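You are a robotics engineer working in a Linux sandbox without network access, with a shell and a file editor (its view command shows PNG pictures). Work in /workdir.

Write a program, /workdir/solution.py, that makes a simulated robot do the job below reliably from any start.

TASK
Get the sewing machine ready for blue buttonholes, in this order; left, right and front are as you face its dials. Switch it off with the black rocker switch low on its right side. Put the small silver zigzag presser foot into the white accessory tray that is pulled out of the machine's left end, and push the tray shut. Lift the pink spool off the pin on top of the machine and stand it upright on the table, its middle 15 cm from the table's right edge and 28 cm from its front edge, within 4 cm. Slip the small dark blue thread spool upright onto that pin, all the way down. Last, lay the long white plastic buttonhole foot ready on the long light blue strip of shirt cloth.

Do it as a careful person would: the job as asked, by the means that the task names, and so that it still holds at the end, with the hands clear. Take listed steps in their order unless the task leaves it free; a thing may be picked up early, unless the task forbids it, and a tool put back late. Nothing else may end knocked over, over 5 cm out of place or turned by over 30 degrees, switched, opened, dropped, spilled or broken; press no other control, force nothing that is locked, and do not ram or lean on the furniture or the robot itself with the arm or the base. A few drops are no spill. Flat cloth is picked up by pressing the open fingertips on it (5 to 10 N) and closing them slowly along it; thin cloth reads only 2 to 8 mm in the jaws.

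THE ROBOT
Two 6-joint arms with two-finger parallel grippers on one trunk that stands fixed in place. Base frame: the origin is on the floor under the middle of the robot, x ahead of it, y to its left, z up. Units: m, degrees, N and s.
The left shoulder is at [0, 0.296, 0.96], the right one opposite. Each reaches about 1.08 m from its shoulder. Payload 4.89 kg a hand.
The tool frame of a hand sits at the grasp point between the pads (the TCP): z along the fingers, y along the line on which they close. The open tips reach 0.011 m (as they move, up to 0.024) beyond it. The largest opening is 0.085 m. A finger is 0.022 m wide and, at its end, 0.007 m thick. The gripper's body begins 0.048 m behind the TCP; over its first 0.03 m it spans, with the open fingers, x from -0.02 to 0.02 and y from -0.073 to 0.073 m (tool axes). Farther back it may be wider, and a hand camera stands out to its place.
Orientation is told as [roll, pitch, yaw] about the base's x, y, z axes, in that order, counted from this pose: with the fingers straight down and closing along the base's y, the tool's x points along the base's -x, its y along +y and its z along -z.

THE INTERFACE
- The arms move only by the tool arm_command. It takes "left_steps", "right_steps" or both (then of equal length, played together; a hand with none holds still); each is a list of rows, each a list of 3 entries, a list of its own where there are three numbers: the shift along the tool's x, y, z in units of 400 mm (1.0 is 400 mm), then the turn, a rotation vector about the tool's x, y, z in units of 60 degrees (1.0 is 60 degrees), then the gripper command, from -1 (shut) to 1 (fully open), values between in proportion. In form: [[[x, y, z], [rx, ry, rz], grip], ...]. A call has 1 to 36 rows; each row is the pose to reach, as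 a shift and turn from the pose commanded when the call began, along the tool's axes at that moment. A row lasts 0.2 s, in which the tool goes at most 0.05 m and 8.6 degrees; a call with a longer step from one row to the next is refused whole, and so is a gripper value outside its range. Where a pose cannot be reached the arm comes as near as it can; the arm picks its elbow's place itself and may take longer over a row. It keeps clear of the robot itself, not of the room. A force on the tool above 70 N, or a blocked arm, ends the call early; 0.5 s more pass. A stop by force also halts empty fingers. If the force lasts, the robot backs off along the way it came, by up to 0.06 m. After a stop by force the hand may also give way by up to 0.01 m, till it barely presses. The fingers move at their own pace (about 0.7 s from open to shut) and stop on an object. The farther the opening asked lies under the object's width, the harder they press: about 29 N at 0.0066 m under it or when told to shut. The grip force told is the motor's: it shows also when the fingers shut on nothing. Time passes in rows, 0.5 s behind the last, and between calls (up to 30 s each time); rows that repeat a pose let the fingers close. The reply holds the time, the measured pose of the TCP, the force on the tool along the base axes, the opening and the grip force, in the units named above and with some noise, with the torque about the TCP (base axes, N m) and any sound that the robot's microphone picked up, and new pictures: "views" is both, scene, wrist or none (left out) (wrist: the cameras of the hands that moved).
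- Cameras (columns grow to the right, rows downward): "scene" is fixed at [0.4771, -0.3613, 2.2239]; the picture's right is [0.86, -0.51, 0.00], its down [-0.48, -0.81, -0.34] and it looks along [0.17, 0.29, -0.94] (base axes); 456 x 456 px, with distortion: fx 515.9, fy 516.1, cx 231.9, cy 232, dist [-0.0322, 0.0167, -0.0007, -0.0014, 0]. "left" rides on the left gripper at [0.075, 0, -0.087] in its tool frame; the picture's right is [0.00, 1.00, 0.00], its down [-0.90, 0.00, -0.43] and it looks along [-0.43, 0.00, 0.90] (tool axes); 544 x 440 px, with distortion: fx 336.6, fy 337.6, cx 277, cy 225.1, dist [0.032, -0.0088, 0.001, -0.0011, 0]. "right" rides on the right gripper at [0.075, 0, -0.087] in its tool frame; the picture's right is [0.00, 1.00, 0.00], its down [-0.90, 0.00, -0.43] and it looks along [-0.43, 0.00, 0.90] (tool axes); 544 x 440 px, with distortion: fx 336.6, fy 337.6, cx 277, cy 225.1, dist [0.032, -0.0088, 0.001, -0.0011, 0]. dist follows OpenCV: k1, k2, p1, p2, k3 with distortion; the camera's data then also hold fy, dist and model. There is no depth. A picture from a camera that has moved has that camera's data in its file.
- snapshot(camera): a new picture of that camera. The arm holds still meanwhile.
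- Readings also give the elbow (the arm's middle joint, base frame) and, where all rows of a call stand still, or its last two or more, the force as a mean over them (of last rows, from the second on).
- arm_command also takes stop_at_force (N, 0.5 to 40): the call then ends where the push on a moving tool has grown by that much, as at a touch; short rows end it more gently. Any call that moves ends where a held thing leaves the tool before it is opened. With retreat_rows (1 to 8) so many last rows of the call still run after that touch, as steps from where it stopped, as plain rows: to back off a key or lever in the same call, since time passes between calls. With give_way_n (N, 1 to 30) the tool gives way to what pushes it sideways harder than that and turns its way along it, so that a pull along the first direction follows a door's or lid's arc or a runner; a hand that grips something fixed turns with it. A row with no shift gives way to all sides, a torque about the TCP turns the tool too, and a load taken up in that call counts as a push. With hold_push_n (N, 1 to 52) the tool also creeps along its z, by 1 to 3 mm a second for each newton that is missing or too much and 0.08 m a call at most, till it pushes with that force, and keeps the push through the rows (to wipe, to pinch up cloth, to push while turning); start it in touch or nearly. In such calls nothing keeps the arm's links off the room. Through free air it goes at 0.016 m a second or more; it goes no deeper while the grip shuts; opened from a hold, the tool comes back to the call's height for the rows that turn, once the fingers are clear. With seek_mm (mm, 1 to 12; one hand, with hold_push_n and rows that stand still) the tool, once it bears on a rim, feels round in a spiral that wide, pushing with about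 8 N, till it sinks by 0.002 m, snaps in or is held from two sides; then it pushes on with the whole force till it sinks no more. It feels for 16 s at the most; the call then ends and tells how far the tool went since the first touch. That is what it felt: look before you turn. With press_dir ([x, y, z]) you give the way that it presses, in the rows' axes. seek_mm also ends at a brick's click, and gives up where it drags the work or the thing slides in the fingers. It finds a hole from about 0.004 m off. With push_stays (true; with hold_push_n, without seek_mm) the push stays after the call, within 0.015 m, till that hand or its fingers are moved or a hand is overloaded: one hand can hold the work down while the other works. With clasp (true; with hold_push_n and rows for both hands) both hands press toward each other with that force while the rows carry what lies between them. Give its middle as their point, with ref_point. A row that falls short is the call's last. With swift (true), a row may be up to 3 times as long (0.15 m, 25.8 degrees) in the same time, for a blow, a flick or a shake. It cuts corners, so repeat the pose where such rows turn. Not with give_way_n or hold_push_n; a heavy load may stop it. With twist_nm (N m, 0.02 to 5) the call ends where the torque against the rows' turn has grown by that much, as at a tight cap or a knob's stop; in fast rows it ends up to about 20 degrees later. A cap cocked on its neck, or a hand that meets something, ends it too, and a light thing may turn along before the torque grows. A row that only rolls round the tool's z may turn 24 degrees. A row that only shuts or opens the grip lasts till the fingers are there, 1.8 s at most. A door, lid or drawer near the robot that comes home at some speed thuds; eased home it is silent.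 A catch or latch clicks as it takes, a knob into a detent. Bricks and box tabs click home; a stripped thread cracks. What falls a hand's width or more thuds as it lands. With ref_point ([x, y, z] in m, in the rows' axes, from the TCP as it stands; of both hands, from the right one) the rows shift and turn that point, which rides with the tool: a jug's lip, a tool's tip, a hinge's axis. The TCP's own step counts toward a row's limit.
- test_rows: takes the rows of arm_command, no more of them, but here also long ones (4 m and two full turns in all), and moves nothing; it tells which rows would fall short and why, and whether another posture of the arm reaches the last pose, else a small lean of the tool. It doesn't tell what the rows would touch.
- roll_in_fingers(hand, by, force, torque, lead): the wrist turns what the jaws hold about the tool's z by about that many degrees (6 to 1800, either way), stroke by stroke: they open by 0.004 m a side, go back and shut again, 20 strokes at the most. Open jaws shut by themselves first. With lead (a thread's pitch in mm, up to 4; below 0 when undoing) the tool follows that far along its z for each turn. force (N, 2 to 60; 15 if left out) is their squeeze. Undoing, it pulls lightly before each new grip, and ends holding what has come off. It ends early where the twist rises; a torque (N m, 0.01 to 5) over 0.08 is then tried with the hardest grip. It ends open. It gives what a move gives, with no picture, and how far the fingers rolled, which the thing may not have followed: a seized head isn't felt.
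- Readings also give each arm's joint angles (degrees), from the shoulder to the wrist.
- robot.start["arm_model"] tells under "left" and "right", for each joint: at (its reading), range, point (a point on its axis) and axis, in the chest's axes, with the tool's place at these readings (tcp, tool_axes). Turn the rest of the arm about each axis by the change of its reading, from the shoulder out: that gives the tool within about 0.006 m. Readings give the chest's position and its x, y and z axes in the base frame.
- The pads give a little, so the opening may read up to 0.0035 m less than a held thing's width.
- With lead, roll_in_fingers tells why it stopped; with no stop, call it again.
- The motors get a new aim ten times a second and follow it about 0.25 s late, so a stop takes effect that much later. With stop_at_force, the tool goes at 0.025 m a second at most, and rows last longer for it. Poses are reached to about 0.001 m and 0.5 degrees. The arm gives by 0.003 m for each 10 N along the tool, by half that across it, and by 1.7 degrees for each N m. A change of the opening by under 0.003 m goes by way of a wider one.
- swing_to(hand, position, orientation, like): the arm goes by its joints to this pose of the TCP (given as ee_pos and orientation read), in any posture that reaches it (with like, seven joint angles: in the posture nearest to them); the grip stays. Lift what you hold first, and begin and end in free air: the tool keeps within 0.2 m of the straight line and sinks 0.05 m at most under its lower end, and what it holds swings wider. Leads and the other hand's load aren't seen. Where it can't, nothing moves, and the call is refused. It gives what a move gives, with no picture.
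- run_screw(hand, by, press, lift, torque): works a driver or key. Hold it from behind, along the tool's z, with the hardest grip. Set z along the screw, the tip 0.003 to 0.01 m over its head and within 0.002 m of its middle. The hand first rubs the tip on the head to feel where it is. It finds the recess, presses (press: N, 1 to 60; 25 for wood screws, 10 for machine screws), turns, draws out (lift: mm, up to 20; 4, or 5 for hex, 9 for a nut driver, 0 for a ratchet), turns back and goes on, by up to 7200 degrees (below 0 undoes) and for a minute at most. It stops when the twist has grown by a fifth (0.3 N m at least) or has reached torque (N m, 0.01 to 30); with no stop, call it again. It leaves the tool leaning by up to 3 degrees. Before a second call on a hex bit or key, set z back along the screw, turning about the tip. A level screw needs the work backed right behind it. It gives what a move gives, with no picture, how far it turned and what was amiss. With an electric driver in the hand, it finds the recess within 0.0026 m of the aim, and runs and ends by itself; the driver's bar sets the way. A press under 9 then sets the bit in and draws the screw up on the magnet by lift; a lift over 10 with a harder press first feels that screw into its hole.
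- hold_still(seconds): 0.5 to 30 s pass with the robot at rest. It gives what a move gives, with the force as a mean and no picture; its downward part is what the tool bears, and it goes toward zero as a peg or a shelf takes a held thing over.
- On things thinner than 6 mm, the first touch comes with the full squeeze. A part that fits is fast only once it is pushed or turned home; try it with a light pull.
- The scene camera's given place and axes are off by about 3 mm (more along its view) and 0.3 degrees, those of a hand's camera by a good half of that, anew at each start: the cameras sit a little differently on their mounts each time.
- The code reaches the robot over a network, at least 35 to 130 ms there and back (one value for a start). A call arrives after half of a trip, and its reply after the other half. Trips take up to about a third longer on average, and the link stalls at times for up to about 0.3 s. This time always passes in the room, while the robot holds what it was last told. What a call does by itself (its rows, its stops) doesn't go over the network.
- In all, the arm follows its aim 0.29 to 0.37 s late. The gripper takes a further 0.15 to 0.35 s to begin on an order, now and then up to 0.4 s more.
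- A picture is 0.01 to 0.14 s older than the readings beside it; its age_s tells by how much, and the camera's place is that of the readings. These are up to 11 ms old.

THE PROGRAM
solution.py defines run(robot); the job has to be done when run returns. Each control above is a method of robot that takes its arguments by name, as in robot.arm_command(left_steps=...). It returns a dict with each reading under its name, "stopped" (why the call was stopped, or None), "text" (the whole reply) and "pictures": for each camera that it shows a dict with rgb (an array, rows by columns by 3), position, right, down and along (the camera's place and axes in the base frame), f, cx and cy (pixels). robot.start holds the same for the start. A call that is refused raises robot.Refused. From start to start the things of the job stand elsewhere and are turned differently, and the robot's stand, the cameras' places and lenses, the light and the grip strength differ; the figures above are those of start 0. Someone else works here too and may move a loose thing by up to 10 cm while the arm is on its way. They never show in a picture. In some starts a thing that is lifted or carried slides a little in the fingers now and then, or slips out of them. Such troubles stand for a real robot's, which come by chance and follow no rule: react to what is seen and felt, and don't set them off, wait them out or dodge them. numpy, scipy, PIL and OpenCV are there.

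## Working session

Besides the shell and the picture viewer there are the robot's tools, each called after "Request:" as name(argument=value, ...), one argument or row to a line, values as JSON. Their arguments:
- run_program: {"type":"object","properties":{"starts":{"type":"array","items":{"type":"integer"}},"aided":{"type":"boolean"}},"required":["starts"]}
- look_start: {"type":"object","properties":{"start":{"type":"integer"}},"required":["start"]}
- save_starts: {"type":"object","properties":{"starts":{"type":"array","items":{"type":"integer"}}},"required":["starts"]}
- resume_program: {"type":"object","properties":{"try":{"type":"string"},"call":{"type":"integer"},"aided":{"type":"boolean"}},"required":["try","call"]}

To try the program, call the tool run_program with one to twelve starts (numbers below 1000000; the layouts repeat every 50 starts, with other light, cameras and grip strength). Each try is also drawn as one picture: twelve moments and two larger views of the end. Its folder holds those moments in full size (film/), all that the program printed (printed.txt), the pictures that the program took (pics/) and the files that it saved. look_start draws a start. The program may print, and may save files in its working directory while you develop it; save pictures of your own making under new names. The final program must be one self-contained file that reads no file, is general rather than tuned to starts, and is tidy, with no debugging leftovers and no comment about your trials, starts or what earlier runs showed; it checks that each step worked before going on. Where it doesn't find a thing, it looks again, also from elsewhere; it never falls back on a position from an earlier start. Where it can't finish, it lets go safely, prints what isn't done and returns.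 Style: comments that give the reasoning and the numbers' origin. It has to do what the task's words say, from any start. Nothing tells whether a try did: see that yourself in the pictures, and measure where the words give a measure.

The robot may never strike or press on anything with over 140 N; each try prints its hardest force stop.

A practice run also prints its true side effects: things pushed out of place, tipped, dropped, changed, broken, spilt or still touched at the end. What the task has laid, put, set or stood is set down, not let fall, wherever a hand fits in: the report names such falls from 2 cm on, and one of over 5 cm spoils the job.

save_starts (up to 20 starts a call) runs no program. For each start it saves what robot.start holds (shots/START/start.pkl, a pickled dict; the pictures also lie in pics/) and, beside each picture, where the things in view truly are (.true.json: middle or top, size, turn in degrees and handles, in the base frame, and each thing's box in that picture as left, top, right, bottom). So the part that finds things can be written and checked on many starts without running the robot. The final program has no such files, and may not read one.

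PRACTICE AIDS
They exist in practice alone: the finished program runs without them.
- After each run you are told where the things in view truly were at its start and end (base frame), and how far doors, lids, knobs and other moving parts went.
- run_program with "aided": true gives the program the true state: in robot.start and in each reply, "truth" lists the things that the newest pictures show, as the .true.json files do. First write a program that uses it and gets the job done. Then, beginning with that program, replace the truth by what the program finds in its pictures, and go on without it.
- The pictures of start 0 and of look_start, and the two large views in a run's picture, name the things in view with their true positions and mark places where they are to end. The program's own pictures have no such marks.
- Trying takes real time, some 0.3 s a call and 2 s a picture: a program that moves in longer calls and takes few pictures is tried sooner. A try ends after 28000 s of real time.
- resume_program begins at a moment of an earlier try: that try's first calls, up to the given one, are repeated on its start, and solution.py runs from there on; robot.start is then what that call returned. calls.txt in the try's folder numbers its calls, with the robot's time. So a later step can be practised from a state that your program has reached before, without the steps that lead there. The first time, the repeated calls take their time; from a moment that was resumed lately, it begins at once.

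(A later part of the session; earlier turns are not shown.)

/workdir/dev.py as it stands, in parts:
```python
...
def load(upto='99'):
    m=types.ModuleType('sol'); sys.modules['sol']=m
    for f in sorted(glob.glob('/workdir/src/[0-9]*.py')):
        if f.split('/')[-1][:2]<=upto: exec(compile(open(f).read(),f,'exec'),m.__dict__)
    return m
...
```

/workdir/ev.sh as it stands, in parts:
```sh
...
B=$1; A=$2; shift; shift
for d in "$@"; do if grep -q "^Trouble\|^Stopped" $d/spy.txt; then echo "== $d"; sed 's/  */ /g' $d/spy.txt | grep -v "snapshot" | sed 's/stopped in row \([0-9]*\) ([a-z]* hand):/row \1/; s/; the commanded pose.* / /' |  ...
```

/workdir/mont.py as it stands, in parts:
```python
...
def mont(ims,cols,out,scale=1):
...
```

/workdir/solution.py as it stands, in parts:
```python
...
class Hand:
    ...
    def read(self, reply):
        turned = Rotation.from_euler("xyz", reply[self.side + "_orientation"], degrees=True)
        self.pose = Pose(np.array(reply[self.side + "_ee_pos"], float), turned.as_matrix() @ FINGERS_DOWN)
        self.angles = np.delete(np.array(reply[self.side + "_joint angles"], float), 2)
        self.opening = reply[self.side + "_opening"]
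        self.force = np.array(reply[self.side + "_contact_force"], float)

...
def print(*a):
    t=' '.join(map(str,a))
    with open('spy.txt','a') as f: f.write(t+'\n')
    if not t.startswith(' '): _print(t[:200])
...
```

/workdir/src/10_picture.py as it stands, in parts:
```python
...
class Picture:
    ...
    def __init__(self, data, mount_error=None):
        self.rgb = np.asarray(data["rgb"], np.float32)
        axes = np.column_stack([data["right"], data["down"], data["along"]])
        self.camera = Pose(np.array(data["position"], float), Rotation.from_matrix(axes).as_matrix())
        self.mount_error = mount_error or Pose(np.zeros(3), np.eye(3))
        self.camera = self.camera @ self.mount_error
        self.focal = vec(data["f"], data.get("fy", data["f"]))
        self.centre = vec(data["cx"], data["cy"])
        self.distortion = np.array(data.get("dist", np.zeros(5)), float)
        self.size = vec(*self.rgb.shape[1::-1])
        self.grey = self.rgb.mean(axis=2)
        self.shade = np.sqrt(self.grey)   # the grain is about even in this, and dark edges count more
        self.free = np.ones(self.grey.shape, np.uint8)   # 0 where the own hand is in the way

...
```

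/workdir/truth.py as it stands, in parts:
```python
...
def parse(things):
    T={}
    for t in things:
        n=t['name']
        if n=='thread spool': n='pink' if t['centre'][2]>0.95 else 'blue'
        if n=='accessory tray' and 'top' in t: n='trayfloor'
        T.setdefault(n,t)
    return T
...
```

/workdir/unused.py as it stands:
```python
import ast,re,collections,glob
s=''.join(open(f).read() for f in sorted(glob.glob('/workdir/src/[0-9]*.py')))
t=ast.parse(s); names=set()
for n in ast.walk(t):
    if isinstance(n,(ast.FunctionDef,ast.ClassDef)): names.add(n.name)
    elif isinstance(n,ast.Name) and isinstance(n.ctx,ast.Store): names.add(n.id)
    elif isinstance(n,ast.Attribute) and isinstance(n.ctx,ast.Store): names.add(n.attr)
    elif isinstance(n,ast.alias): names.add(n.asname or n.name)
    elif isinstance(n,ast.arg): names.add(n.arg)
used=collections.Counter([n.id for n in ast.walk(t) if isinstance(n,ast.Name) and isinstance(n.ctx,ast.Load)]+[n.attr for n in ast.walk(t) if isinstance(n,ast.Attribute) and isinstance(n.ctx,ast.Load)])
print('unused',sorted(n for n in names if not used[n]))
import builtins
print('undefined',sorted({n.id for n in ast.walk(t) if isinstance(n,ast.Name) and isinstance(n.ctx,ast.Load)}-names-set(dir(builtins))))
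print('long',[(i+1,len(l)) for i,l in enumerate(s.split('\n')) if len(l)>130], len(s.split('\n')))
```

```bash
cd /workdir && for d in runs/03[1-4]*; do if grep -q "zigzag foot slipped" $d/spy.txt; then echo "== $d"; sed 's/  */ /g' $d/spy.txt | grep -v "snapshot\|^ =" | sed 's/stopped in row \([0-9]*\) ([a-z]* hand):/row \1/; s/; the commanded pose.* / /; s/F \[[^]]*\]//' | cut -c1-130 | grep -B2 "zigzag foot slipped"; fi; done; echo; grep -h "stop=3 " runs/034*/spy.txt | sed 's/  */ /g' | cut -c1-120 | head -12
```

```text
== runs/031_start116
 67 137.5 l 10 [0.7594, 0.2141, 0.8004] [-0.1, 0.1, -50.6]  w 0.016 stow_zigzag_foot
 68 140.8 l 10 [0.7831, 0.2244, 0.8025] [0.0, 0.2, 0.4]  w 0.0001 row 10 the held thing left the tool stow_zigzag_foot
Trouble: the zigzag foot slipped out of the fingers.
== runs/032_start115
 47 87.0 l 2 [0.5638, 0.2562, 0.8012] [0.0, 0.0, 67.4]  w 0.008 stow_zigzag_foot
 48 88.8 l 7 [0.5638, 0.2561, 0.8013] [0.0, 0.0, 67.4]  w 0.0 row 1 the held thing left the tool stow_zigzag_foot
Trouble: the zigzag foot slipped out of the fingers.
== runs/032_start122
 49 95.9 l 17 [0.7343, 0.2236, 0.8017] [-0.2, 0.0, 0.5]  w 0.0161 stow_zigzag_foot
 50 98.1 l 5 [0.7339, 0.2249, 0.883] [-0.2, -0.2, 0.0]  w 0.0 row 5 the held thing left the tool stow_zigzag_foot
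Trouble: the zigzag foot slipped out of the fingers.
== runs/032_start126
 51 111.7 l 23 [0.7963, 0.1734, 0.8623] [1.6, -1.7, -41.8]  w 0.0158 stow_zigzag_foot
 52 113.7 l 7 [0.827, 0.1739, 0.8616] [0.2, -2.6, -5.9]  w 0.0001 row 7 the held thing left the tool stow_zigzag_foot
Trouble: the zigzag foot slipped out of the fingers.
== runs/033_start135
 47 102.0 l 2 [0.7017, 0.3301, 0.802] [-0.1, 0.1, 166.2]  w 0.0157 stow_zigzag_foot
 48 105.0 l 14 [0.7017, 0.3301, 0.8021] [-0.1, 0.1, 166.2]  w 0.0002 row 1 the held thing left the tool stow_zigzag_foot
Trouble: the zigzag foot slipped out of the fingers.
== runs/033_start137
 49 110.0 l 2 [0.5814, 0.2355, 0.8005] [0.0, 0.0, 86.3]  w 0.0157 stow_zigzag_foot
 50 114.9 l 9 [0.6823, 0.2296, 0.8017] [-0.2, -0.1, 43.0]  w 0.0 row 9 the held thing left the tool stow_zigzag_foot
Trouble: the zigzag foot slipped out of the fingers.
== runs/033_start139
 51 115.6 l 14 [0.5849, 0.272, 0.8014] [-0.1, -0.3, -82.0]  w 0.0157 stow_zigzag_foot
 52 119.0 l 14 [0.678, 0.3193, 0.8019] [-0.1, 0.0, -4.9]  w 0.0001 row 14 the held thing left the tool stow_zigzag_foot
Trouble: the zigzag foot slipped out of the fingers.
== runs/034_start148
 54 114.2 l 2 [0.5114, 0.2346, 0.8007] [-0.1, 0.0, 125.2]  w 0.0158 stow_zigzag_foot
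 55 119.0 l 11 [0.5969, 0.2292, 0.8011] [-0.2, 0.2, 62.8]  w 0.0 row 11 the held thing left the tool stow_zigzag_foot
Trouble: the zigzag foot slipped out of the fingers.

 58 115.0 l 22 stop=3 [0.7844, 0.2258, 0.8264] [-0.1, 0.1, 0.0] F [-0.3, -1.1, 0.3] w 0.016 TOUCH stow_zigzag_foot
 55 119.6 l 22 stop=3 [0.8846, 0.2256, 0.8261] [0.1, -0.1, 0.2] F [0.6, -0.4, -0.3] w 0.0162 TOUCH stow_zigzag_foot
 60 126.0 l 22 stop=3 [0.8343, 0.3272, 0.8269] [0.0, 0.1, 0.1] F [-0.2, -0.1, -0.1] w 0.0161 TOUCH stow_zigzag_foot
 54 112.3 l 22 stop=3 [0.7806, 0.3256, 0.826] [0.0, -0.1, 0.2] F [-0.4, -0.7, 0.5] w 0.0158 TOUCH stow_zigzag_foot
 54 107.7 l 22 stop=3 [0.7852, 0.3251, 0.8258] [-0.2, -0.1, -0.1] F [0.7, 0.6, -0.3] w 0.0163 TOUCH stow_zigzag_foot
 55 118.5 l 22 stop=3 [0.7329, 0.1787, 0.8275] [0.1, -0.2, -0.2] F [0.4, -1.1, 0.5] w 0.0162 TOUCH stow_zigzag_foot
 79 163.2 l 22 stop=3 [0.7849, 0.2253, 0.8254] [0.0, 0.1, 0.3] F [-0.3, -2.5, -0.4] w 0.0159 TOUCH stow_zigzag_foot
 71 135.0 l 22 stop=3 [0.7347, 0.2768, 0.827] [0.0, -0.1, 0.1] F [0.1, -0.7, 0.0] w 0.016 TOUCH stow_zigzag_foot
 55 113.3 l 22 stop=3 [0.8349, 0.2749, 0.8253] [0.0, -0.1, 0.2] F [-0.2, -0.9, -0.3] w 0.0161 TOUCH stow_zigzag_foot
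 57 120.9 l 22 stop=3 [0.7814, 0.325, 0.8254] [0.0, -0.3, 0.5] F [0.6, -1.8, 1.0] w 0.016 TOUCH stow_zigzag_foot
 69 144.9 l 22 stop=3 [0.8847, 0.4261, 0.826] [0.2, 0.1, 0.2] F [-0.7, -1.1, 0.6] w 0.016 TOUCH stow_zigzag_foot
 53 109.5 l 22 stop=3 [0.7846, 0.2747, 0.8247] [-0.1, 0.1, 0.3] F [0.0, -1.1, 0.0] w 0.0159 TOUCH stow_zigzag_foot
```

```bash
cd /workdir && cat src/[0-9]*.py > solution.py && python3 -c "import ast;ast.parse(open('solution.py').read())" && python3 unused.py; grep -n -i "open(\|pickle\|truth\|\.json\|start [0-9]\|trial\|practice\|earlier run" solution.py; wc solution.py; md5sum solution.py; cp solution.py final_0715.py
```

```text
unused ['_', '__call__', '__matmul__', 'run']
undefined ['trouble']
long [] 2190
266:        def misses(trial):
267:            return np.concatenate([np.sum((outline(start + trial * spread)[:, 0] - place) * normal, axis=1)[seen]
271:        steps = least_squares(lambda trial: np.r_[misses(trial), 0.3 * trial], steps,
  2189  13867 113963 solution.py
4f62a803fadd7096cb823962a52ed183  solution.py
```

Request:
run_program(
  starts=[155,156,157,158,160,161,162,163,164,165,166,167],
)

```text
start 155: the program ran to its end; ended at 412 s after 189 calls; force stops 0; side effects: none; picture: runs/036_start155/film.png
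truly, at the start (base frame, m): power switch middle [0.774, -0.049, 0.818], turned to 12.0 degrees (shut -12.0, open 12.0); zigzag presser foot middle [0.646, 0.333, 0.763], turned 159.0 degrees; accessory tray top [0.779, 0.312, 0.782], turned -90.0 degrees; accessory tray middle [0.771, 0.354, 0.812], slid to 0.1 (shut 0.0, open 0.1); thread spool middle [0.82, 0.024, 1.081], turned -59.0 degrees; table right end top [0.635, 0.14, 0.76], turned -90.0 degrees; thread spool middle [0.515, 0.063, 0.787], turned 41.0 degrees; spool pin top [0.82, 0.024, 1.054], turned -90.0 degrees; white buttonhole foot middle [0.563, 0.222, 0.764], turned 97.0 degrees; shirt placket strip middle [0.382, 0.165, 0.761]; stitch dial middle [0.731, 0.004, 1.0], turned to -60.0 degrees (shut -100.0, open 100.0); winder spindle middle [0.776, -0.006, 1.06], turned to -0.0 degrees (shut 0.0, open 360.0); bobbin winder middle [0.776, 0.001, 1.056], slid to 0.0 (shut 0.0, open 0.01)
truly, at the end (base frame, m): accessory tray middle [0.771, 0.254, 0.812], slid to 0.0 (shut 0.0, open 0.1); thread spool middle [0.591, 0.105, 0.787], turned -59.0 degrees; table right end top [0.635, 0.14, 0.76], turned -90.0 degrees; thread spool middle [0.82, 0.025, 1.081], turned -28.0 degrees; white buttonhole foot middle [0.381, 0.157, 0.765], turned -4.0 degrees; shirt placket strip middle [0.382, 0.165, 0.761]
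truly, parts that move: power switch turns from -12 (shut) to 12 (open) degrees: 12 at the start, -12 to 12 on the way, -12 at the end; accessory tray slides from 0 (shut) to 100 (open) mm: 100 at the start, -0 to 100 on the way, 0 at the end; stitch dial turns from -100 (shut) to 100 (open) degrees: -60 at the start, -60 to -60 on the way, -60 at the end; winder spindle turns from 0 (shut) to 360 (open) degrees: -0 at the start, -0 to -0 on the way, 0 at the end; bobbin winder slides from 0 (shut) to 10 (open) mm: 0 at the start, 0 to 0 on the way, 0 at the end; thread tension dial turns from -50 (shut) to 50 (open) degrees: -0 at the start, -0 to -0 on the way, -0 at the end; reverse key slides from 0 (shut) to 3 (open) mm: -0 at the start, -0 to -0 on the way, -0 at the end; start and stop key slides from 0 (shut) to 3 (open) mm: -0 at the start, -0 to -0 on the way, -0 at the end
Trouble: the zigzag foot slipped out of the fingers.
All steps are done.

start 156: the program ran to its end; ended at 380 s after 177 calls; force stops 0; side effects: none; picture: runs/036_start156/film.png
truly, at the start (base frame, m): power switch middle [0.724, -0.099, 0.818], turned to 12.0 degrees (shut -12.0, open 12.0); zigzag presser foot middle [0.48, 0.175, 0.763], turned 61.0 degrees; accessory tray top [0.729, 0.262, 0.782], turned -90.0 degrees; accessory tray middle [0.721, 0.304, 0.812], slid to 0.1 (shut 0.0, open 0.1); thread spool middle [0.77, -0.026, 1.081], turned -59.0 degrees; table right end top [0.585, 0.09, 0.76], turned -90.0 degrees; thread spool middle [0.444, 0.013, 0.787], turned 25.0 degrees; spool pin top [0.77, -0.026, 1.054], turned -90.0 degrees; white buttonhole foot middle [0.51, 0.114, 0.764], turned 106.0 degrees; shirt placket strip middle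 [0.332, 0.115, 0.761]; stitch dial middle [0.681, -0.046, 1.0], turned to -60.0 degrees (shut -100.0, open 100.0); winder spindle middle [0.726, -0.056, 1.06], turned to -0.0 degrees (shut 0.0, open 360.0); bobbin winder middle [0.726, -0.049, 1.056], slid to 0.0 (shut 0.0, open 0.01)
truly, at the end (base frame, m): power switch middle [0.724, -0.099, 0.818], turned to -12.0 degrees (shut -12.0, open 12.0); accessory tray middle [0.721, 0.204, 0.812], slid to 0.0 (shut 0.0, open 0.1); thread spool middle [0.537, 0.045, 0.787], turned -55.0 degrees; table right end top [0.585, 0.09, 0.76], turned -90.0 degrees; thread spool middle [0.769, -0.026, 1.081], turned -57.0 degrees; spool pin top [0.77, -0.026, 1.054], turned -90.0 degrees; white buttonhole foot middle [0.334, 0.122, 0.765], turned 176.0 degrees; shirt placket strip middle [0.332, 0.115, 0.761]; reverse key middle [0.687, 0.175, 0.972], slid to -0.0 (shut 0.0, open 0.003); start and stop key middle [0.687, 0.175, 0.946], slid to -0.0 (shut 0.0, open 0.003)
truly, parts that move: power switch turns from -12 (shut) to 12 (open) degrees: 12 at the start, -12 to 12 on the way, -12 at the end; accessory tray slides from 0 (shut) to 100 (open) mm: 100 at the start, -0 to 100 on the way, 0 at the end; stitch dial turns from -100 (shut) to 100 (open) degrees: -60 at the start, -60 to -60 on the way, -60 at the end; winder spindle turns from 0 (shut) to 360 (open) degrees: -0 at the start, -0 to -0 on the way, -0 at the end; bobbin winder slides from 0 (shut) to 10 (open) mm: 0 at the start, 0 to 0 on the way, 0 at the end; thread tension dial turns from -50 (shut) to 50 (open) degrees: -0 at the start, -0 to -0 on the way, 0 at the end; reverse key slides from 0 (shut) to 3 (open) mm: -0 at the start, -0 to -0 on the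 way, -0 at the end; start and stop key slides from 0 (shut) to 3 (open) mm: -0 at the start, -0 to -0 on the way, -0 at the end
All steps are done.

start 157: the program ran to its end; ended at 441 s after 216 calls; force stops 0; side effects: none; picture: runs/036_start157/film.png
truly, at the start (base frame, m): power switch middle [0.824, -0.099, 0.818], turned to 12.0 degrees (shut -12.0, open 12.0); zigzag presser foot middle [0.656, 0.227, 0.763], turned 4.0 degrees; accessory tray middle [0.821, 0.304, 0.812], slid to 0.1 (shut 0.0, open 0.1); thread spool middle [0.87, -0.026, 1.081], turned -59.0 degrees; table right end top [0.685, 0.09, 0.76], turned -90.0 degrees; thread spool middle [0.663, -0.01, 0.787], turned -163.0 degrees; spool pin top [0.87, -0.026, 1.054], turned -90.0 degrees; white buttonhole foot middle [0.634, 0.146, 0.764], turned -139.0 degrees; shirt placket strip middle [0.432, 0.115, 0.761]
truly, at the end (base frame, m): power switch middle [0.824, -0.099, 0.818], turned to -12.0 degrees (shut -12.0, open 12.0); accessory tray middle [0.821, 0.204, 0.812], slid to 0.0 (shut 0.0, open 0.1); thread spool middle [0.618, 0.052, 0.787], turned -65.0 degrees; table right end top [0.685, 0.09, 0.76], turned -90.0 degrees; thread spool middle [0.869, -0.026, 1.081], turned 143.0 degrees; spool pin top [0.87, -0.026, 1.054], turned -90.0 degrees; white buttonhole foot middle [0.436, 0.123, 0.765], turned 176.0 degrees; shirt placket strip middle [0.432, 0.115, 0.761]
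truly, parts that move: power switch turns from -12 (shut) to 12 (open) degrees: 12 at the start, -12 to 12 on the way, -12 at the end; accessory tray slides from 0 (shut) to 100 (open) mm: 100 at the start, -0 to 100 on the way, 0 at the end; winder spindle turns from 0 (shut) to 360 (open) degrees: -0 at the start, -0 to -0 on the way, 0 at the end; bobbin winder slides from 0 (shut) to 10 (open) mm: 0 at the start, 0 to 0 on the way, 0 at the end; stitch dial turns from -100 (shut) to 100 (open) degrees: -60 at the start, -60 to -60 on the way, -60 at the end; thread tension dial turns from -50 (shut) to 50 (open) degrees: -0 at the start, -0 to -0 on the way, -0 at the end; hand wheel turns from 0 (shut) to 360 (open) degrees: 0 at the start, 0 to 0 on the way, 0 at the end; stitch length dial turns from -90 (shut) to 90 (open) degrees: 45 at the start, 45 to 45 on the way, 45 at the end
Trouble: the zigzag foot slipped out of the fingers.
Trouble: the buttonhole foot slipped out of the fingers.
All steps are done.

start 158: the program ran to its end; ended at 378 s after 176 calls; force stops 0; side effects: none; picture: runs/036_start158/film.png
truly, at the start (base frame, m): power switch middle [0.824, -0.099, 0.818], turned to 12.0 degrees (shut -12.0, open 12.0); zigzag presser foot middle [0.555, 0.188, 0.763], turned 15.0 degrees; accessory tray middle [0.821, 0.304, 0.812], slid to 0.1 (shut 0.0, open 0.1); thread spool middle [0.87, -0.026, 1.081], turned -59.0 degrees; table right end top [0.685, 0.09, 0.76], turned -90.0 degrees; thread spool middle [0.535, 0.007, 0.787], turned -3.0 degrees; spool pin top [0.87, -0.026, 1.054], turned -90.0 degrees; white buttonhole foot middle [0.673, 0.155, 0.764], turned -171.0 degrees; shirt placket strip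 middle [0.432, 0.115, 0.761]
truly, at the end (base frame, m): power switch middle [0.824, -0.099, 0.818], turned to -12.0 degrees (shut -12.0, open 12.0); accessory tray middle [0.821, 0.204, 0.812], slid to 0.0 (shut 0.0, open 0.1); thread spool middle [0.627, 0.044, 0.787], turned -65.0 degrees; table right end top [0.685, 0.09, 0.76], turned -90.0 degrees; thread spool middle [0.87, -0.025, 1.081], turned -67.0 degrees; spool pin top [0.87, -0.026, 1.054], turned -90.0 degrees; white buttonhole foot middle [0.436, 0.122, 0.765], turned 176.0 degrees; shirt placket strip middle [0.432, 0.115, 0.761]
truly, parts that move: power switch turns from -12 (shut) to 12 (open) degrees: 12 at the start, -12 to 12 on the way, -12 at the end; accessory tray slides from 0 (shut) to 100 (open) mm: 100 at the start, -0 to 100 on the way, 0 at the end; winder spindle turns from 0 (shut) to 360 (open) degrees: -0 at the start, -0 to -0 on the way, 0 at the end; bobbin winder slides from 0 (shut) to 10 (open) mm: 0 at the start, 0 to 0 on the way, 0 at the end; stitch dial turns from -100 (shut) to 100 (open) degrees: -60 at the start, -60 to -60 on the way, -60 at the end; thread tension dial turns from -50 (shut) to 50 (open) degrees: -0 at the start, -0 to -0 on the way, -0 at the end; hand wheel turns from 0 (shut) to 360 (open) degrees: 0 at the start, 0 to 0 on the way, 0 at the end; stitch length dial turns from -90 (shut) to 90 (open) degrees: 45 at the start, 45 to 45 on the way, 45 at the end
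All steps are done.

start 160: the program ran to its end; ended at 361 s after 175 calls; force stops 0; side effects: none; picture: runs/036_start160/film.png
truly, at the start (base frame, m): power switch middle [0.724, -0.099, 0.818], turned to 12.0 degrees (shut -12.0, open 12.0); zigzag presser foot middle [0.453, 0.221, 0.763], turned -133.0 degrees; accessory tray top [0.729, 0.262, 0.782], turned -90.0 degrees; accessory tray middle [0.721, 0.304, 0.812], slid to 0.1 (shut 0.0, open 0.1); thread spool middle [0.77, -0.026, 1.081], turned -59.0 degrees; table right end top [0.585, 0.09, 0.76], turned -90.0 degrees; thread spool middle [0.481, 0.031, 0.787], turned 82.0 degrees; spool pin top [0.77, -0.026, 1.054], turned -90.0 degrees; white buttonhole foot middle [0.51, 0.172, 0.764], turned 96.0 degrees; shirt placket strip middle [0.332, 0.115, 0.761]; winder spindle middle [0.726, -0.056, 1.06], turned to -0.0 degrees (shut 0.0, open 360.0); bobbin winder middle [0.726, -0.049, 1.056], slid to 0.0 (shut 0.0, open 0.01)
truly, at the end (base frame, m): power switch middle [0.724, -0.099, 0.818], turned to -12.0 degrees (shut -12.0, open 12.0); accessory tray middle [0.721, 0.204, 0.812], slid to 0.0 (shut 0.0, open 0.1); thread spool middle [0.558, 0.052, 0.787], turned -54.0 degrees; table right end top [0.585, 0.09, 0.76], turned -90.0 degrees; thread spool middle [0.769, -0.025, 1.081], turned 17.0 degrees; white buttonhole foot middle [0.33, 0.107, 0.765], turned -4.0 degrees; shirt placket strip middle [0.332, 0.115, 0.761]; thread tension dial middle [0.684, 0.113, 1.008], turned to -0.0 degrees (shut -50.0, open 50.0)
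truly, parts that move: power switch turns from -12 (shut) to 12 (open) degrees: 12 at the start, -12 to 12 on the way, -12 at the end; accessory tray slides from 0 (shut) to 100 (open) mm: 100 at the start, -0 to 100 on the way, 0 at the end; winder spindle turns from 0 (shut) to 360 (open) degrees: -0 at the start, -0 to -0 on the way, -0 at the end; bobbin winder slides from 0 (shut) to 10 (open) mm: 0 at the start, 0 to 0 on the way, 0 at the end; thread tension dial turns from -50 (shut) to 50 (open) degrees: -0 at the start, -0 to -0 on the way, -0 at the end; reverse key slides from 0 (shut) to 3 (open) mm: -0 at the start, -0 to -0 on the way, -0 at the end; start and stop key slides from 0 (shut) to 3 (open) mm: -0 at the start, -0 to -0 on the way, -0 at the end; stitch dial turns from -100 (shut) to 100 (open) degrees: -60 at the start, -60 to -60 on the way, -60 at the end
All steps are done.

start 161: the program ran to its end; ended at 374 s after 181 calls; force stops 0; side effects: none; picture: runs/036_start161/film.png
truly, at the start (base frame, m): power switch middle [0.824, -0.199, 0.818], turned to 12.0 degrees (shut -12.0, open 12.0); zigzag presser foot middle [0.618, 0.173, 0.763], turned 39.0 degrees; accessory tray middle [0.821, 0.204, 0.812], slid to 0.1 (shut 0.0, open 0.1); thread spool middle [0.87, -0.126, 1.081], turned -59.0 degrees; table right end top [0.685, -0.01, 0.76], turned -90.0 degrees; thread spool middle [0.688, -0.091, 0.787], turned 138.0 degrees; spool pin top [0.87, -0.126, 1.054], turned -90.0 degrees; white buttonhole foot middle [0.631, 0.089, 0.764], turned -91.0 degrees; shirt placket strip middle [0.432, 0.015, 0.761]
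truly, at the end (base frame, m): power switch middle [0.824, -0.199, 0.818], turned to -12.0 degrees (shut -12.0, open 12.0); accessory tray middle [0.821, 0.104, 0.812], slid to 0.0 (shut 0.0, open 0.1); thread spool middle [0.627, -0.046, 0.787], turned -68.0 degrees; table right end top [0.685, -0.01, 0.76], turned -90.0 degrees; thread spool middle [0.87, -0.125, 1.081], turned 93.0 degrees; spool pin top [0.87, -0.126, 1.054], turned -90.0 degrees; white buttonhole foot middle [0.436, 0.024, 0.765], turned 176.0 degrees; shirt placket strip middle [0.432, 0.015, 0.761]
truly, parts that move: power switch turns from -12 (shut) to 12 (open) degrees: 12 at the start, -12 to 12 on the way, -12 at the end; accessory tray slides from 0 (shut) to 100 (open) mm: 100 at the start, -0 to 100 on the way, 0 at the end; winder spindle turns from 0 (shut) to 360 (open) degrees: -0 at the start, -0 to -0 on the way, -0 at the end; stitch dial turns from -100 (shut) to 100 (open) degrees: -60 at the start, -60 to -60 on the way, -60 at the end; bobbin winder slides from 0 (shut) to 10 (open) mm: 0 at the start, 0 to 0 on the way, 0 at the end; thread tension dial turns from -50 (shut) to 50 (open) degrees: -0 at the start, -0 to -0 on the way, -0 at the end; hand wheel turns from 0 (shut) to 360 (open) degrees: 0 at the start, 0 to 0 on the way, 0 at the end; stitch length dial turns from -90 (shut) to 90 (open) degrees: 45 at the start, 45 to 45 on the way, 45 at the end
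All steps are done.

start 162: the program ran to its end; ended at 369 s after 179 calls; force stops 0; side effects: none; picture: runs/036_start162/film.png
truly, at the start (base frame, m): power switch middle [0.724, -0.099, 0.818], turned to 12.0 degrees (shut -12.0, open 12.0); zigzag presser foot middle [0.444, 0.246, 0.763], turned -118.0 degrees; accessory tray top [0.729, 0.262, 0.782], turned -90.0 degrees; accessory tray middle [0.721, 0.304, 0.812], slid to 0.1 (shut 0.0, open 0.1); thread spool middle [0.77, -0.026, 1.081], turned -59.0 degrees; table right end top [0.585, 0.09, 0.76], turned -90.0 degrees; thread spool middle [0.464, 0.017, 0.787], turned -137.0 degrees; spool pin top [0.77, -0.026, 1.054], turned -90.0 degrees; white buttonhole foot middle [0.513, 0.151, 0.764], turned -20.0 degrees; shirt placket strip middle [0.332, 0.115, 0.761]; reverse key middle [0.687, 0.175, 0.972], slid to -0.0 (shut 0.0, open 0.003); thread tension dial middle [0.684, 0.113, 1.008], turned to -0.0 degrees (shut -50.0, open 50.0); stitch dial middle [0.681, -0.046, 1.0], turned to -60.0 degrees (shut -100.0, open 100.0); winder spindle middle [0.726, -0.056, 1.06], turned to -0.0 degrees (shut 0.0, open 360.0); start and stop key middle [0.687, 0.175, 0.946], slid to -0.0 (shut 0.0, open 0.003); bobbin winder middle [0.726, -0.049, 1.056], slid to 0.0 (shut 0.0, open 0.01)
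truly, at the end (base frame, m): accessory tray middle [0.721, 0.204, 0.812], slid to 0.0 (shut 0.0, open 0.1); thread spool middle [0.548, 0.049, 0.787], turned -54.0 degrees; table right end top [0.585, 0.09, 0.76], turned -90.0 degrees; thread spool middle [0.77, -0.026, 1.081], turned 148.0 degrees; white buttonhole foot middle [0.332, 0.107, 0.765], turned -3.0 degrees; shirt placket strip middle [0.332, 0.115, 0.761]; thread tension dial middle [0.684, 0.113, 1.008], turned to -0.0 degrees (shut -50.0, open 50.0)
truly, parts that move: power switch turns from -12 (shut) to 12 (open) degrees: 12 at the start, -12 to 12 on the way, -12 at the end; accessory tray slides from 0 (shut) to 100 (open) mm: 100 at the start, -0 to 100 on the way, 0 at the end; reverse key slides from 0 (shut) to 3 (open) mm: -0 at the start, -0 to -0 on the way, -0 at the end; thread tension dial turns from -50 (shut) to 50 (open) degrees: -0 at the start, -0 to -0 on the way, -0 at the end; stitch dial turns from -100 (shut) to 100 (open) degrees: -60 at the start, -60 to -60 on the way, -60 at the end; winder spindle turns from 0 (shut) to 360 (open) degrees: -0 at the start, -0 to -0 on the way, -0 at the end; start and stop key slides from 0 (shut) to 3 (open) mm: -0 at the start, -0 to -0 on the way, -0 at the end; bobbin winder slides from 0 (shut) to 10 (open) mm: 0 at the start, 0 to 0 on the way, 0 at the end
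All steps are done.

start 163: the program ran to its end; ended at 363 s after 174 calls; force stops 0; side effects: none; picture: runs/036_start163/film.png
truly, at the start (base frame, m): power switch middle [0.874, -0.049, 0.818], turned to 12.0 degrees (shut -12.0, open 12.0); zigzag presser foot middle [0.79, 0.327, 0.763], turned 93.0 degrees; accessory tray top [0.879, 0.312, 0.782], turned -90.0 degrees; accessory tray middle [0.871, 0.354, 0.812], slid to 0.1 (shut 0.0, open 0.1); thread spool middle [0.92, 0.024, 1.081], turned -59.0 degrees; table right end top [0.735, 0.14, 0.76], turned -90.0 degrees; thread spool middle [0.674, 0.049, 0.787], turned -1.0 degrees; spool pin top [0.92, 0.024, 1.054], turned -90.0 degrees; white buttonhole foot middle [0.667, 0.197, 0.764], turned 141.0 degrees; shirt placket strip middle [0.482, 0.165, 0.761]
truly, at the end (base frame, m): power switch middle [0.874, -0.049, 0.818], turned to -12.0 degrees (shut -12.0, open 12.0); accessory tray middle [0.871, 0.254, 0.812], slid to 0.0 (shut 0.0, open 0.1); thread spool middle [0.703, 0.117, 0.787], turned -44.0 degrees; table right end top [0.735, 0.14, 0.76], turned -90.0 degrees; thread spool middle [0.919, 0.024, 1.081], turned -65.0 degrees; spool pin top [0.92, 0.024, 1.054], turned -90.0 degrees; white buttonhole foot middle [0.484, 0.176, 0.765], turned 176.0 degrees; shirt placket strip middle [0.482, 0.165, 0.761]
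truly, parts that move: power switch turns from -12 (shut) to 12 (open) degrees: 12 at the start, -12 to 12 on the way, -12 at the end; accessory tray slides from 0 (shut) to 100 (open) mm: 100 at the start, -0 to 100 on the way, 0 at the end; winder spindle turns from 0 (shut) to 360 (open) degrees: -0 at the start, -0 to -0 on the way, 0 at the end; bobbin winder slides from 0 (shut) to 10 (open) mm: 0 at the start, 0 to 0 on the way, 0 at the end; stitch dial turns from -100 (shut) to 100 (open) degrees: -60 at the start, -60 to -60 on the way, -60 at the end; thread tension dial turns from -50 (shut) to 50 (open) degrees: -0 at the start, -0 to -0 on the way, -0 at the end; hand wheel turns from 0 (shut) to 360 (open) degrees: 0 at the start, 0 to 0 on the way, 0 at the end; stitch length dial turns from -90 (shut) to 90 (open) degrees: 45 at the start, 45 to 45 on the way, 45 at the end
All steps are done.

start 164: the program ran to its end; ended at 385 s after 173 calls; force stops 0; side effects: none; picture: runs/036_start164/film.png
truly, at the start (base frame, m): power switch middle [0.724, -0.099, 0.818], turned to 12.0 degrees (shut -12.0, open 12.0); zigzag presser foot middle [0.558, 0.272, 0.763], turned 92.0 degrees; accessory tray top [0.729, 0.262, 0.782], turned -90.0 degrees; accessory tray middle [0.721, 0.304, 0.812], slid to 0.1 (shut 0.0, open 0.1); thread spool middle [0.77, -0.026, 1.081], turned -59.0 degrees; table right end top [0.585, 0.09, 0.76], turned -90.0 degrees; thread spool middle [0.457, 0.009, 0.787], turned -62.0 degrees; spool pin top [0.77, -0.026, 1.054], turned -90.0 degrees; white buttonhole foot middle [0.611, 0.175, 0.764], turned 94.0 degrees; shirt placket strip middle [0.332, 0.115, 0.761]; thread tension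 dial middle [0.684, 0.113, 1.008], turned to -0.0 degrees (shut -50.0, open 50.0); winder spindle middle [0.726, -0.056, 1.06], turned to -0.0 degrees (shut 0.0, open 360.0); reverse key middle [0.687, 0.175, 0.972], slid to -0.0 (shut 0.0, open 0.003); stitch dial middle [0.681, -0.046, 1.0], turned to -60.0 degrees (shut -100.0, open 100.0); bobbin winder middle [0.726, -0.049, 1.056], slid to 0.0 (shut 0.0, open 0.01); start and stop key middle [0.687, 0.175, 0.946], slid to -0.0 (shut 0.0, open 0.003)
truly, at the end (base frame, m): power switch middle [0.724, -0.099, 0.818], turned to -12.0 degrees (shut -12.0, open 12.0); accessory tray middle [0.721, 0.204, 0.812], slid to 0.0 (shut 0.0, open 0.1); thread spool middle [0.534, 0.051, 0.787], turned -56.0 degrees; table right end top [0.585, 0.09, 0.76], turned -90.0 degrees; thread spool middle [0.769, -0.026, 1.081], turned -137.0 degrees; spool pin top [0.77, -0.026, 1.054], turned -90.0 degrees; white buttonhole foot middle [0.331, 0.108, 0.765], turned -4.0 degrees; shirt placket strip middle [0.332, 0.114, 0.761]; thread tension dial middle [0.684, 0.113, 1.008], turned to -0.0 degrees (shut -50.0, open 50.0)
truly, parts that move: power switch turns from -12 (shut) to 12 (open) degrees: 12 at the start, -12 to 12 on the way, -12 at the end; accessory tray slides from 0 (shut) to 100 (open) mm: 100 at the start, -0 to 100 on the way, 0 at the end; thread tension dial turns from -50 (shut) to 50 (open) degrees: -0 at the start, -0 to -0 on the way, -0 at the end; winder spindle turns from 0 (shut) to 360 (open) degrees: -0 at the start, -0 to -0 on the way, 0 at the end; reverse key slides from 0 (shut) to 3 (open) mm: -0 at the start, -0 to -0 on the way, -0 at the end; stitch dial turns from -100 (shut)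 to 100 (open) degrees: -60 at the start, -60 to -60 on the way, -60 at the end; bobbin winder slides from 0 (shut) to 10 (open) mm: 0 at the start, 0 to 0 on the way, 0 at the end; start and stop key slides from 0 (shut) to 3 (open) mm: -0 at the start, -0 to -0 on the way, -0 at the end
All steps are done.

start 165: the program ran to its end; ended at 361 s after 173 calls; force stops 0; side effects: none; picture: runs/036_start165/film.png
truly, at the start (base frame, m): power switch middle [0.824, -0.099, 0.818], turned to 12.0 degrees (shut -12.0, open 12.0); zigzag presser foot middle [0.562, 0.251, 0.763], turned 158.0 degrees; accessory tray top [0.829, 0.262, 0.782], turned -90.0 degrees; accessory tray middle [0.821, 0.304, 0.812], slid to 0.1 (shut 0.0, open 0.1); thread spool middle [0.87, -0.026, 1.081], turned -59.0 degrees; table right end top [0.685, 0.09, 0.76], turned -90.0 degrees; thread spool middle [0.643, -0.004, 0.787], turned 142.0 degrees; spool pin top [0.87, -0.026, 1.054], turned -90.0 degrees; white buttonhole foot middle [0.595, 0.121, 0.764], turned 121.0 degrees; shirt placket strip middle [0.432, 0.115, 0.761]
truly, at the end (base frame, m): power switch middle [0.824, -0.099, 0.818], turned to -12.0 degrees (shut -12.0, open 12.0); accessory tray middle [0.821, 0.204, 0.812], slid to 0.0 (shut 0.0, open 0.1); thread spool middle [0.643, 0.068, 0.787], turned -14.0 degrees; table right end top [0.685, 0.09, 0.76], turned -90.0 degrees; thread spool middle [0.87, -0.025, 1.081], turned 77.0 degrees; spool pin top [0.87, -0.026, 1.054], turned -90.0 degrees; white buttonhole foot middle [0.435, 0.124, 0.765], turned 176.0 degrees; shirt placket strip middle [0.432, 0.115, 0.761]
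truly, parts that move: power switch turns from -12 (shut) to 12 (open) degrees: 12 at the start, -12 to 12 on the way, -12 at the end; accessory tray slides from 0 (shut) to 100 (open) mm: 100 at the start, -0 to 100 on the way, 0 at the end; winder spindle turns from 0 (shut) to 360 (open) degrees: -0 at the start, -0 to -0 on the way, -0 at the end; bobbin winder slides from 0 (shut) to 10 (open) mm: 0 at the start, 0 to 0 on the way, 0 at the end; stitch dial turns from -100 (shut) to 100 (open) degrees: -60 at the start, -60 to -60 on the way, -60 at the end; thread tension dial turns from -50 (shut) to 50 (open) degrees: -0 at the start, -0 to -0 on the way, -0 at the end; hand wheel turns from 0 (shut) to 360 (open) degrees: 0 at the start, 0 to 0 on the way, 0 at the end; stitch length dial turns from -90 (shut) to 90 (open) degrees: 45 at the start, 45 to 45 on the way, 45 at the end
All steps are done.

start 166: the program ran to its end; ended at 387 s after 180 calls; force stops 0; side effects: none; picture: runs/036_start166/film.png
truly, at the start (base frame, m): power switch middle [0.874, -0.149, 0.818], turned to 12.0 degrees (shut -12.0, open 12.0); zigzag presser foot middle [0.682, 0.154, 0.763], turned 17.0 degrees; accessory tray top [0.879, 0.212, 0.782], turned -90.0 degrees; accessory tray middle [0.871, 0.254, 0.812], slid to 0.1 (shut 0.0, open 0.1); thread spool middle [0.92, -0.076, 1.081], turned -59.0 degrees; table right end top [0.735, 0.04, 0.76], turned -90.0 degrees; thread spool middle [0.623, -0.027, 0.787], turned -65.0 degrees; white buttonhole foot middle [0.657, 0.102, 0.764], turned -90.0 degrees; shirt placket strip middle [0.482, 0.065, 0.761]
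truly, at the end (base frame, m): power switch middle [0.874, -0.149, 0.818], turned to -12.0 degrees (shut -12.0, open 12.0); accessory tray middle [0.871, 0.154, 0.812], slid to 0.0 (shut 0.0, open 0.1); thread spool middle [0.692, 0.018, 0.787], turned -60.0 degrees; table right end top [0.735, 0.04, 0.76], turned -90.0 degrees; thread spool middle [0.919, -0.077, 1.081], turned -135.0 degrees; white buttonhole foot middle [0.487, 0.071, 0.765], turned 176.0 degrees; shirt placket strip middle [0.482, 0.064, 0.761]
truly, parts that move: power switch turns from -12 (shut) to 12 (open) degrees: 12 at the start, -12 to 12 on the way, -12 at the end; accessory tray slides from 0 (shut) to 100 (open) mm: 100 at the start, -0 to 100 on the way, 0 at the end; winder spindle turns from 0 (shut) to 360 (open) degrees: -0 at the start, -0 to -0 on the way, -0 at the end; bobbin winder slides from 0 (shut) to 10 (open) mm: 0 at the start, 0 to 0 on the way, 0 at the end; stitch dial turns from -100 (shut) to 100 (open) degrees: -60 at the start, -60 to -60 on the way, -60 at the end; thread tension dial turns from -50 (shut) to 50 (open) degrees: -0 at the start, -0 to -0 on the way, -0 at the end; hand wheel turns from 0 (shut) to 360 (open) degrees: 0 at the start, 0 to 0 on the way, 0 at the end; stitch length dial turns from -90 (shut) to 90 (open) degrees: 45 at the start, 45 to 45 on the way, 45 at the end
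All steps are done.

start 167: the program ran to its end; ended at 380 s after 175 calls; force stops 0; side effects: none; picture: runs/036_start167/film.png
truly, at the start (base frame, m): power switch middle [0.824, -0.099, 0.818], turned to 12.0 degrees (shut -12.0, open 12.0); zigzag presser foot middle [0.536, 0.249, 0.763], turned -145.0 degrees; accessory tray top [0.829, 0.262, 0.782], turned -90.0 degrees; accessory tray middle [0.821, 0.304, 0.812], slid to 0.1 (shut 0.0, open 0.1); thread spool middle [0.87, -0.026, 1.081], turned -59.0 degrees; table right end top [0.685, 0.09, 0.76], turned -90.0 degrees; thread spool middle [0.548, -0.01, 0.787], turned 6.0 degrees; spool pin top [0.87, -0.026, 1.054], turned -90.0 degrees; white buttonhole foot middle [0.609, 0.179, 0.764], turned 85.0 degrees; shirt placket strip middle [0.432, 0.115, 0.761]
truly, at the end (base frame, m): power switch middle [0.824, -0.099, 0.818], turned to -12.0 degrees (shut -12.0, open 12.0); accessory tray middle [0.821, 0.204, 0.812], slid to 0.0 (shut 0.0, open 0.1); thread spool middle [0.636, 0.048, 0.787], turned -55.0 degrees; table right end top [0.685, 0.09, 0.76], turned -90.0 degrees; thread spool middle [0.869, -0.025, 1.081], turned -61.0 degrees; spool pin top [0.87, -0.026, 1.054], turned -90.0 degrees; white buttonhole foot middle [0.43, 0.105, 0.765], turned -4.0 degrees; shirt placket strip middle [0.432, 0.115, 0.761]
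truly, parts that move: power switch turns from -12 (shut) to 12 (open) degrees: 12 at the start, -12 to 12 on the way, -12 at the end; accessory tray slides from 0 (shut) to 100 (open) mm: 100 at the start, -0 to 100 on the way, 0 at the end; winder spindle turns from 0 (shut) to 360 (open) degrees: -0 at the start, -0 to -0 on the way, -0 at the end; bobbin winder slides from 0 (shut) to 10 (open) mm: 0 at the start, 0 to 0 on the way, 0 at the end; stitch dial turns from -100 (shut) to 100 (open) degrees: -60 at the start, -60 to -60 on the way, -60 at the end; thread tension dial turns from -50 (shut) to 50 (open) degrees: -0 at the start, -0 to -0 on the way, -0 at the end; hand wheel turns from 0 (shut) to 360 (open) degrees: 0 at the start, 0 to 0 on the way, 0 at the end; stitch length dial turns from -90 (shut) to 90 (open) degrees: 45 at the start, 45 to 45 on the way, 45 at the end
All steps are done.
```

```bash
cd /workdir && md5sum solution.py final_0715.py && ls runs | tail -12 | tr '\n' ' ' && python3 - <<'E'
import numpy as np
# start: pin xy, pink xy at the end, buttonhole xy, strip xy   (from the true places in the reply)
R={155:((.82,.024),(.591,.105),(.381,.157),(.382,.165)),156:((.77,-.026),(.537,.045),(.334,.122),(.332,.115)),
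157:((.87,-.026),(.618,.052),(.436,.123),(.432,.115)),158:((.87,-.026),(.627,.044),(.436,.122),(.432,.115)),
160:((.77,-.026),(.558,.052),(.33,.107),(.332,.115)),161:((.87,-.126),(.627,-.046),(.436,.024),(.432,.015)),
162:((.77,-.026),(.548,.049),(.332,.107),(.332,.115)),163:((.92,.024),(.703,.117),(.484,.176),(.482,.165)),
164:((.77,-.026),(.534,.051),(.331,.108),(.332,.114)),165:((.87,-.026),(.643,.068),(.435,.124),(.432,.115)),
166:((.92,-.076),(.692,.018),(.487,.071),(.482,.064)),167:((.87,-.026),(.636,.048),(.43,.105),(.432,.115))}
print()
for k,(pin,pink,b,c) in R.items():
    print(k,'pink off goal %.1f cm'%(100*np.hypot(*(np.array(pink)-pin-(-.235,.076)))),' foot off strip middle %.1f cm'%(100*np.hypot(*(np.array(b)-c))))
E
ls runs/036_start157 runs/036_start157/pics | tr '\n' ' ' | cut -c1-1500
```

```text
4f62a803fadd7096cb823962a52ed183  solution.py
4f62a803fadd7096cb823962a52ed183  final_0715.py
036_start155 036_start156 036_start157 036_start158 036_start160 036_start161 036_start162 036_start163 036_start164 036_start165 036_start166 036_start167 
155 pink off goal 0.8 cm  foot off strip middle 0.8 cm
156 pink off goal 0.5 cm  foot off strip middle 0.7 cm
157 pink off goal 1.7 cm  foot off strip middle 0.9 cm
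158 pink off goal 1.0 cm  foot off strip middle 0.8 cm
160 pink off goal 2.3 cm  foot off strip middle 0.8 cm
161 pink off goal 0.9 cm  foot off strip middle 1.0 cm
162 pink off goal 1.3 cm  foot off strip middle 0.8 cm
163 pink off goal 2.5 cm  foot off strip middle 1.1 cm
164 pink off goal 0.1 cm  foot off strip middle 0.6 cm
165 pink off goal 2.0 cm  foot off strip middle 0.9 cm
166 pink off goal 1.9 cm  foot off strip middle 0.9 cm
167 pink off goal 0.2 cm  foot off strip middle 1.0 cm
runs/036_start157: calls.txt film film.png pics printed.txt solution.py  runs/036_start157/pics: 000_left.json 000_left.png 000_right.json 000_right.png 000_scene.json 000_scene.png 003_left.json 003_left.png 007_right.json 007_right.png 014_right.json 014_right.png 018_right.json 018_right.png 023_right.json 023_right.png 029_right.json 029_right.png 038_right.json 038_right.png 045_left.json 045_left.png 048_left.json 048_left.png 054_left.json 054_left.png 072_left.json 072_left.png 075_left.json 075_left.png 079_left.json 079_left.png 105_left.json 105_left.png 120_left.json 120_left.png 127_right.json 127_right.png 131_right.json 131_right.png 143_right.json 143_right.png 150_right.json 150_right.png 155_right.json 155_right.png 157_right.json 157_right.png 161_right.json 161_right.png 165_right.json 165_right.png 169_right.json 169_right.png 181_right.json 181_right.png 192_right.json 192_right.png 197_left.json 197_left.png 201_left.json 201_left.png 204_left.json 204_left.png 219_left.json 219_left.png 223_left.json 223_left.png 226_left.json 226_left.png 244_left.json 244_left.png 247_left.json 247_left.png 254_right.json 254_right.png 
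```

View /workdir/runs/036_start157/film.png

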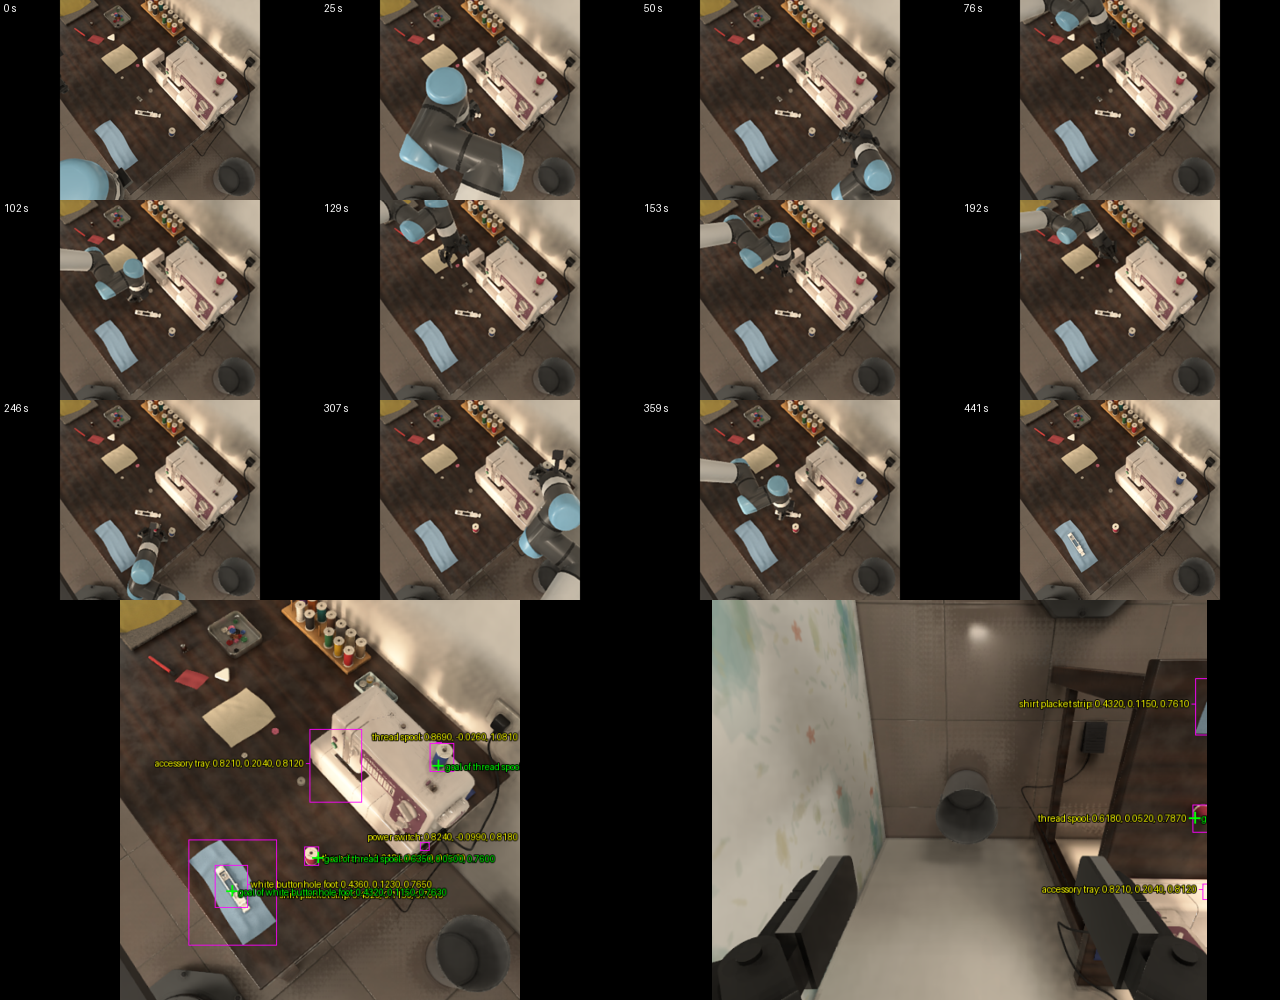

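```bash
cd /workdir && head -5 runs/036_start157/calls.txt | cut -c1-200; grep -n "15" runs/036_start157/calls.txt | grep -i "stop_at" | cut -c1-200 | head -5; ls runs/036_start157/film | tr '\n' ' '; cat mont.py; cat runlog.py
```

```text
1 0.6 s test_rows
2 2.9 s arm_command
3 3.0 s snapshot
4 3.8 s test_rows
5 6.1 s arm_command
00_0s.png 01_25s.png 02_50s.png 03_76s.png 04_102s.png 05_129s.png 06_153s.png 07_192s.png 08_246s.png 09_307s.png 10_359s.png 11_441s.png import sys,cv2,numpy as np
def mont(ims,cols,out,scale=1):
    h=max(i.shape[0] for i in ims); w=max(i.shape[1] for i in ims)
    rows=(len(ims)+cols-1)//cols
    M=np.zeros((rows*h,cols*w,3),np.uint8)
    for k,i in enumerate(ims):
        if i.ndim==2: i=cv2.cvtColor(i,cv2.COLOR_GRAY2BGR)
        M[k//cols*h:k//cols*h+i.shape[0],k%cols*w:k%cols*w+i.shape[1]]=i
    if scale!=1: M=cv2.resize(M,None,fx=scale,fy=scale,interpolation=cv2.INTER_CUBIC if scale>1 else cv2.INTER_AREA)
    cv2.imwrite(out,M)
if __name__=='__main__':
    out,cols,scale=sys.argv[1],int(sys.argv[2]),float(sys.argv[3])
    mont([cv2.imread(f) for f in sys.argv[4:]],cols,out,scale)
import pickle,glob,os
def runlog(d):
    L=pickle.load(open(d+'/log.pkl','rb'))
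    fs=[f[:-4] for f in sorted(glob.glob(d+'/pics/*.png'),key=lambda f:int(os.path.basename(f).split('_')[0])) if not os.path.basename(f).startswith('000_')]
    for l,f in zip(L,fs): l['path']=f
    return [l for l in L if 'path' in l]
if __name__=='__main__':
    import sys,cv2
    from mont import mont
    L=runlog(sys.argv[1]); ims=[]
    for l in L:
        if any(k in l['tag'] for k in sys.argv[4:]) or len(sys.argv)<5:
            im=cv2.imread(l['path']+'.png'); cv2.putText(im,os.path.basename(l['path'])+' '+l['tag'],(4,16),0,.55,(0,255,255),1,cv2.LINE_AA); ims.append(im)
    mont(ims,int(sys.argv[2]),'v/a.png',float(sys.argv[3])); print(len(ims))
```

```bash
cd /workdir && cat > t37.py <<'E'
import glob,json,sys,cv2,numpy as np
from mont import mont
bins,ends=[],[]
for d in sorted(glob.glob(f'runs/{sys.argv[1]}_*')):
    fs=[f for f in sorted(glob.glob(d+'/pics/*_left.png')) if '/000_' not in f]
    P=[np.array(json.load(open(f[:-4]+'.json'))['position']) for f in fs]
    same=[f for f,p in zip(fs,P) if np.linalg.norm(p-P[1])<.006]     # the views of the open tray
    pair=[cv2.resize(cv2.imread(f)[20:330,110:450],None,fx=.66,fy=.66,interpolation=cv2.INTER_AREA) for f in (same[0],same[-1])]
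    im=np.hstack(pair); cv2.putText(im,d[-3:],(4,18),0,.6,(0,255,255),2); bins.append(im)
    im=cv2.imread(sorted(glob.glob(d+'/film/*.png'))[-1]); im=cv2.resize(im,(400,400*im.shape[0]//im.shape[1]),interpolation=cv2.INTER_AREA); cv2.putText(im,d[-3:],(4,18),0,.6,(0,255,255),2); ends.append(im)
    print(d[-3:],[f[-12:-9] for f in same],end='; ')
mont(bins,3,'v/a.png'); mont(ends,4,'v/b.png')
E
python3 t37.py 036
```

```text
155 ['045', '067', '100']; 156 ['046', '083']; 157 ['045', '072', '105']; 158 ['045', '083']; 160 ['046', '081']; 161 ['047', '081']; 162 ['047', '087']; 163 ['045', '077']; 164 ['045', '080']; 165 ['044', '078']; 166 ['047', '080']; 167 ['046', '080']; 
```

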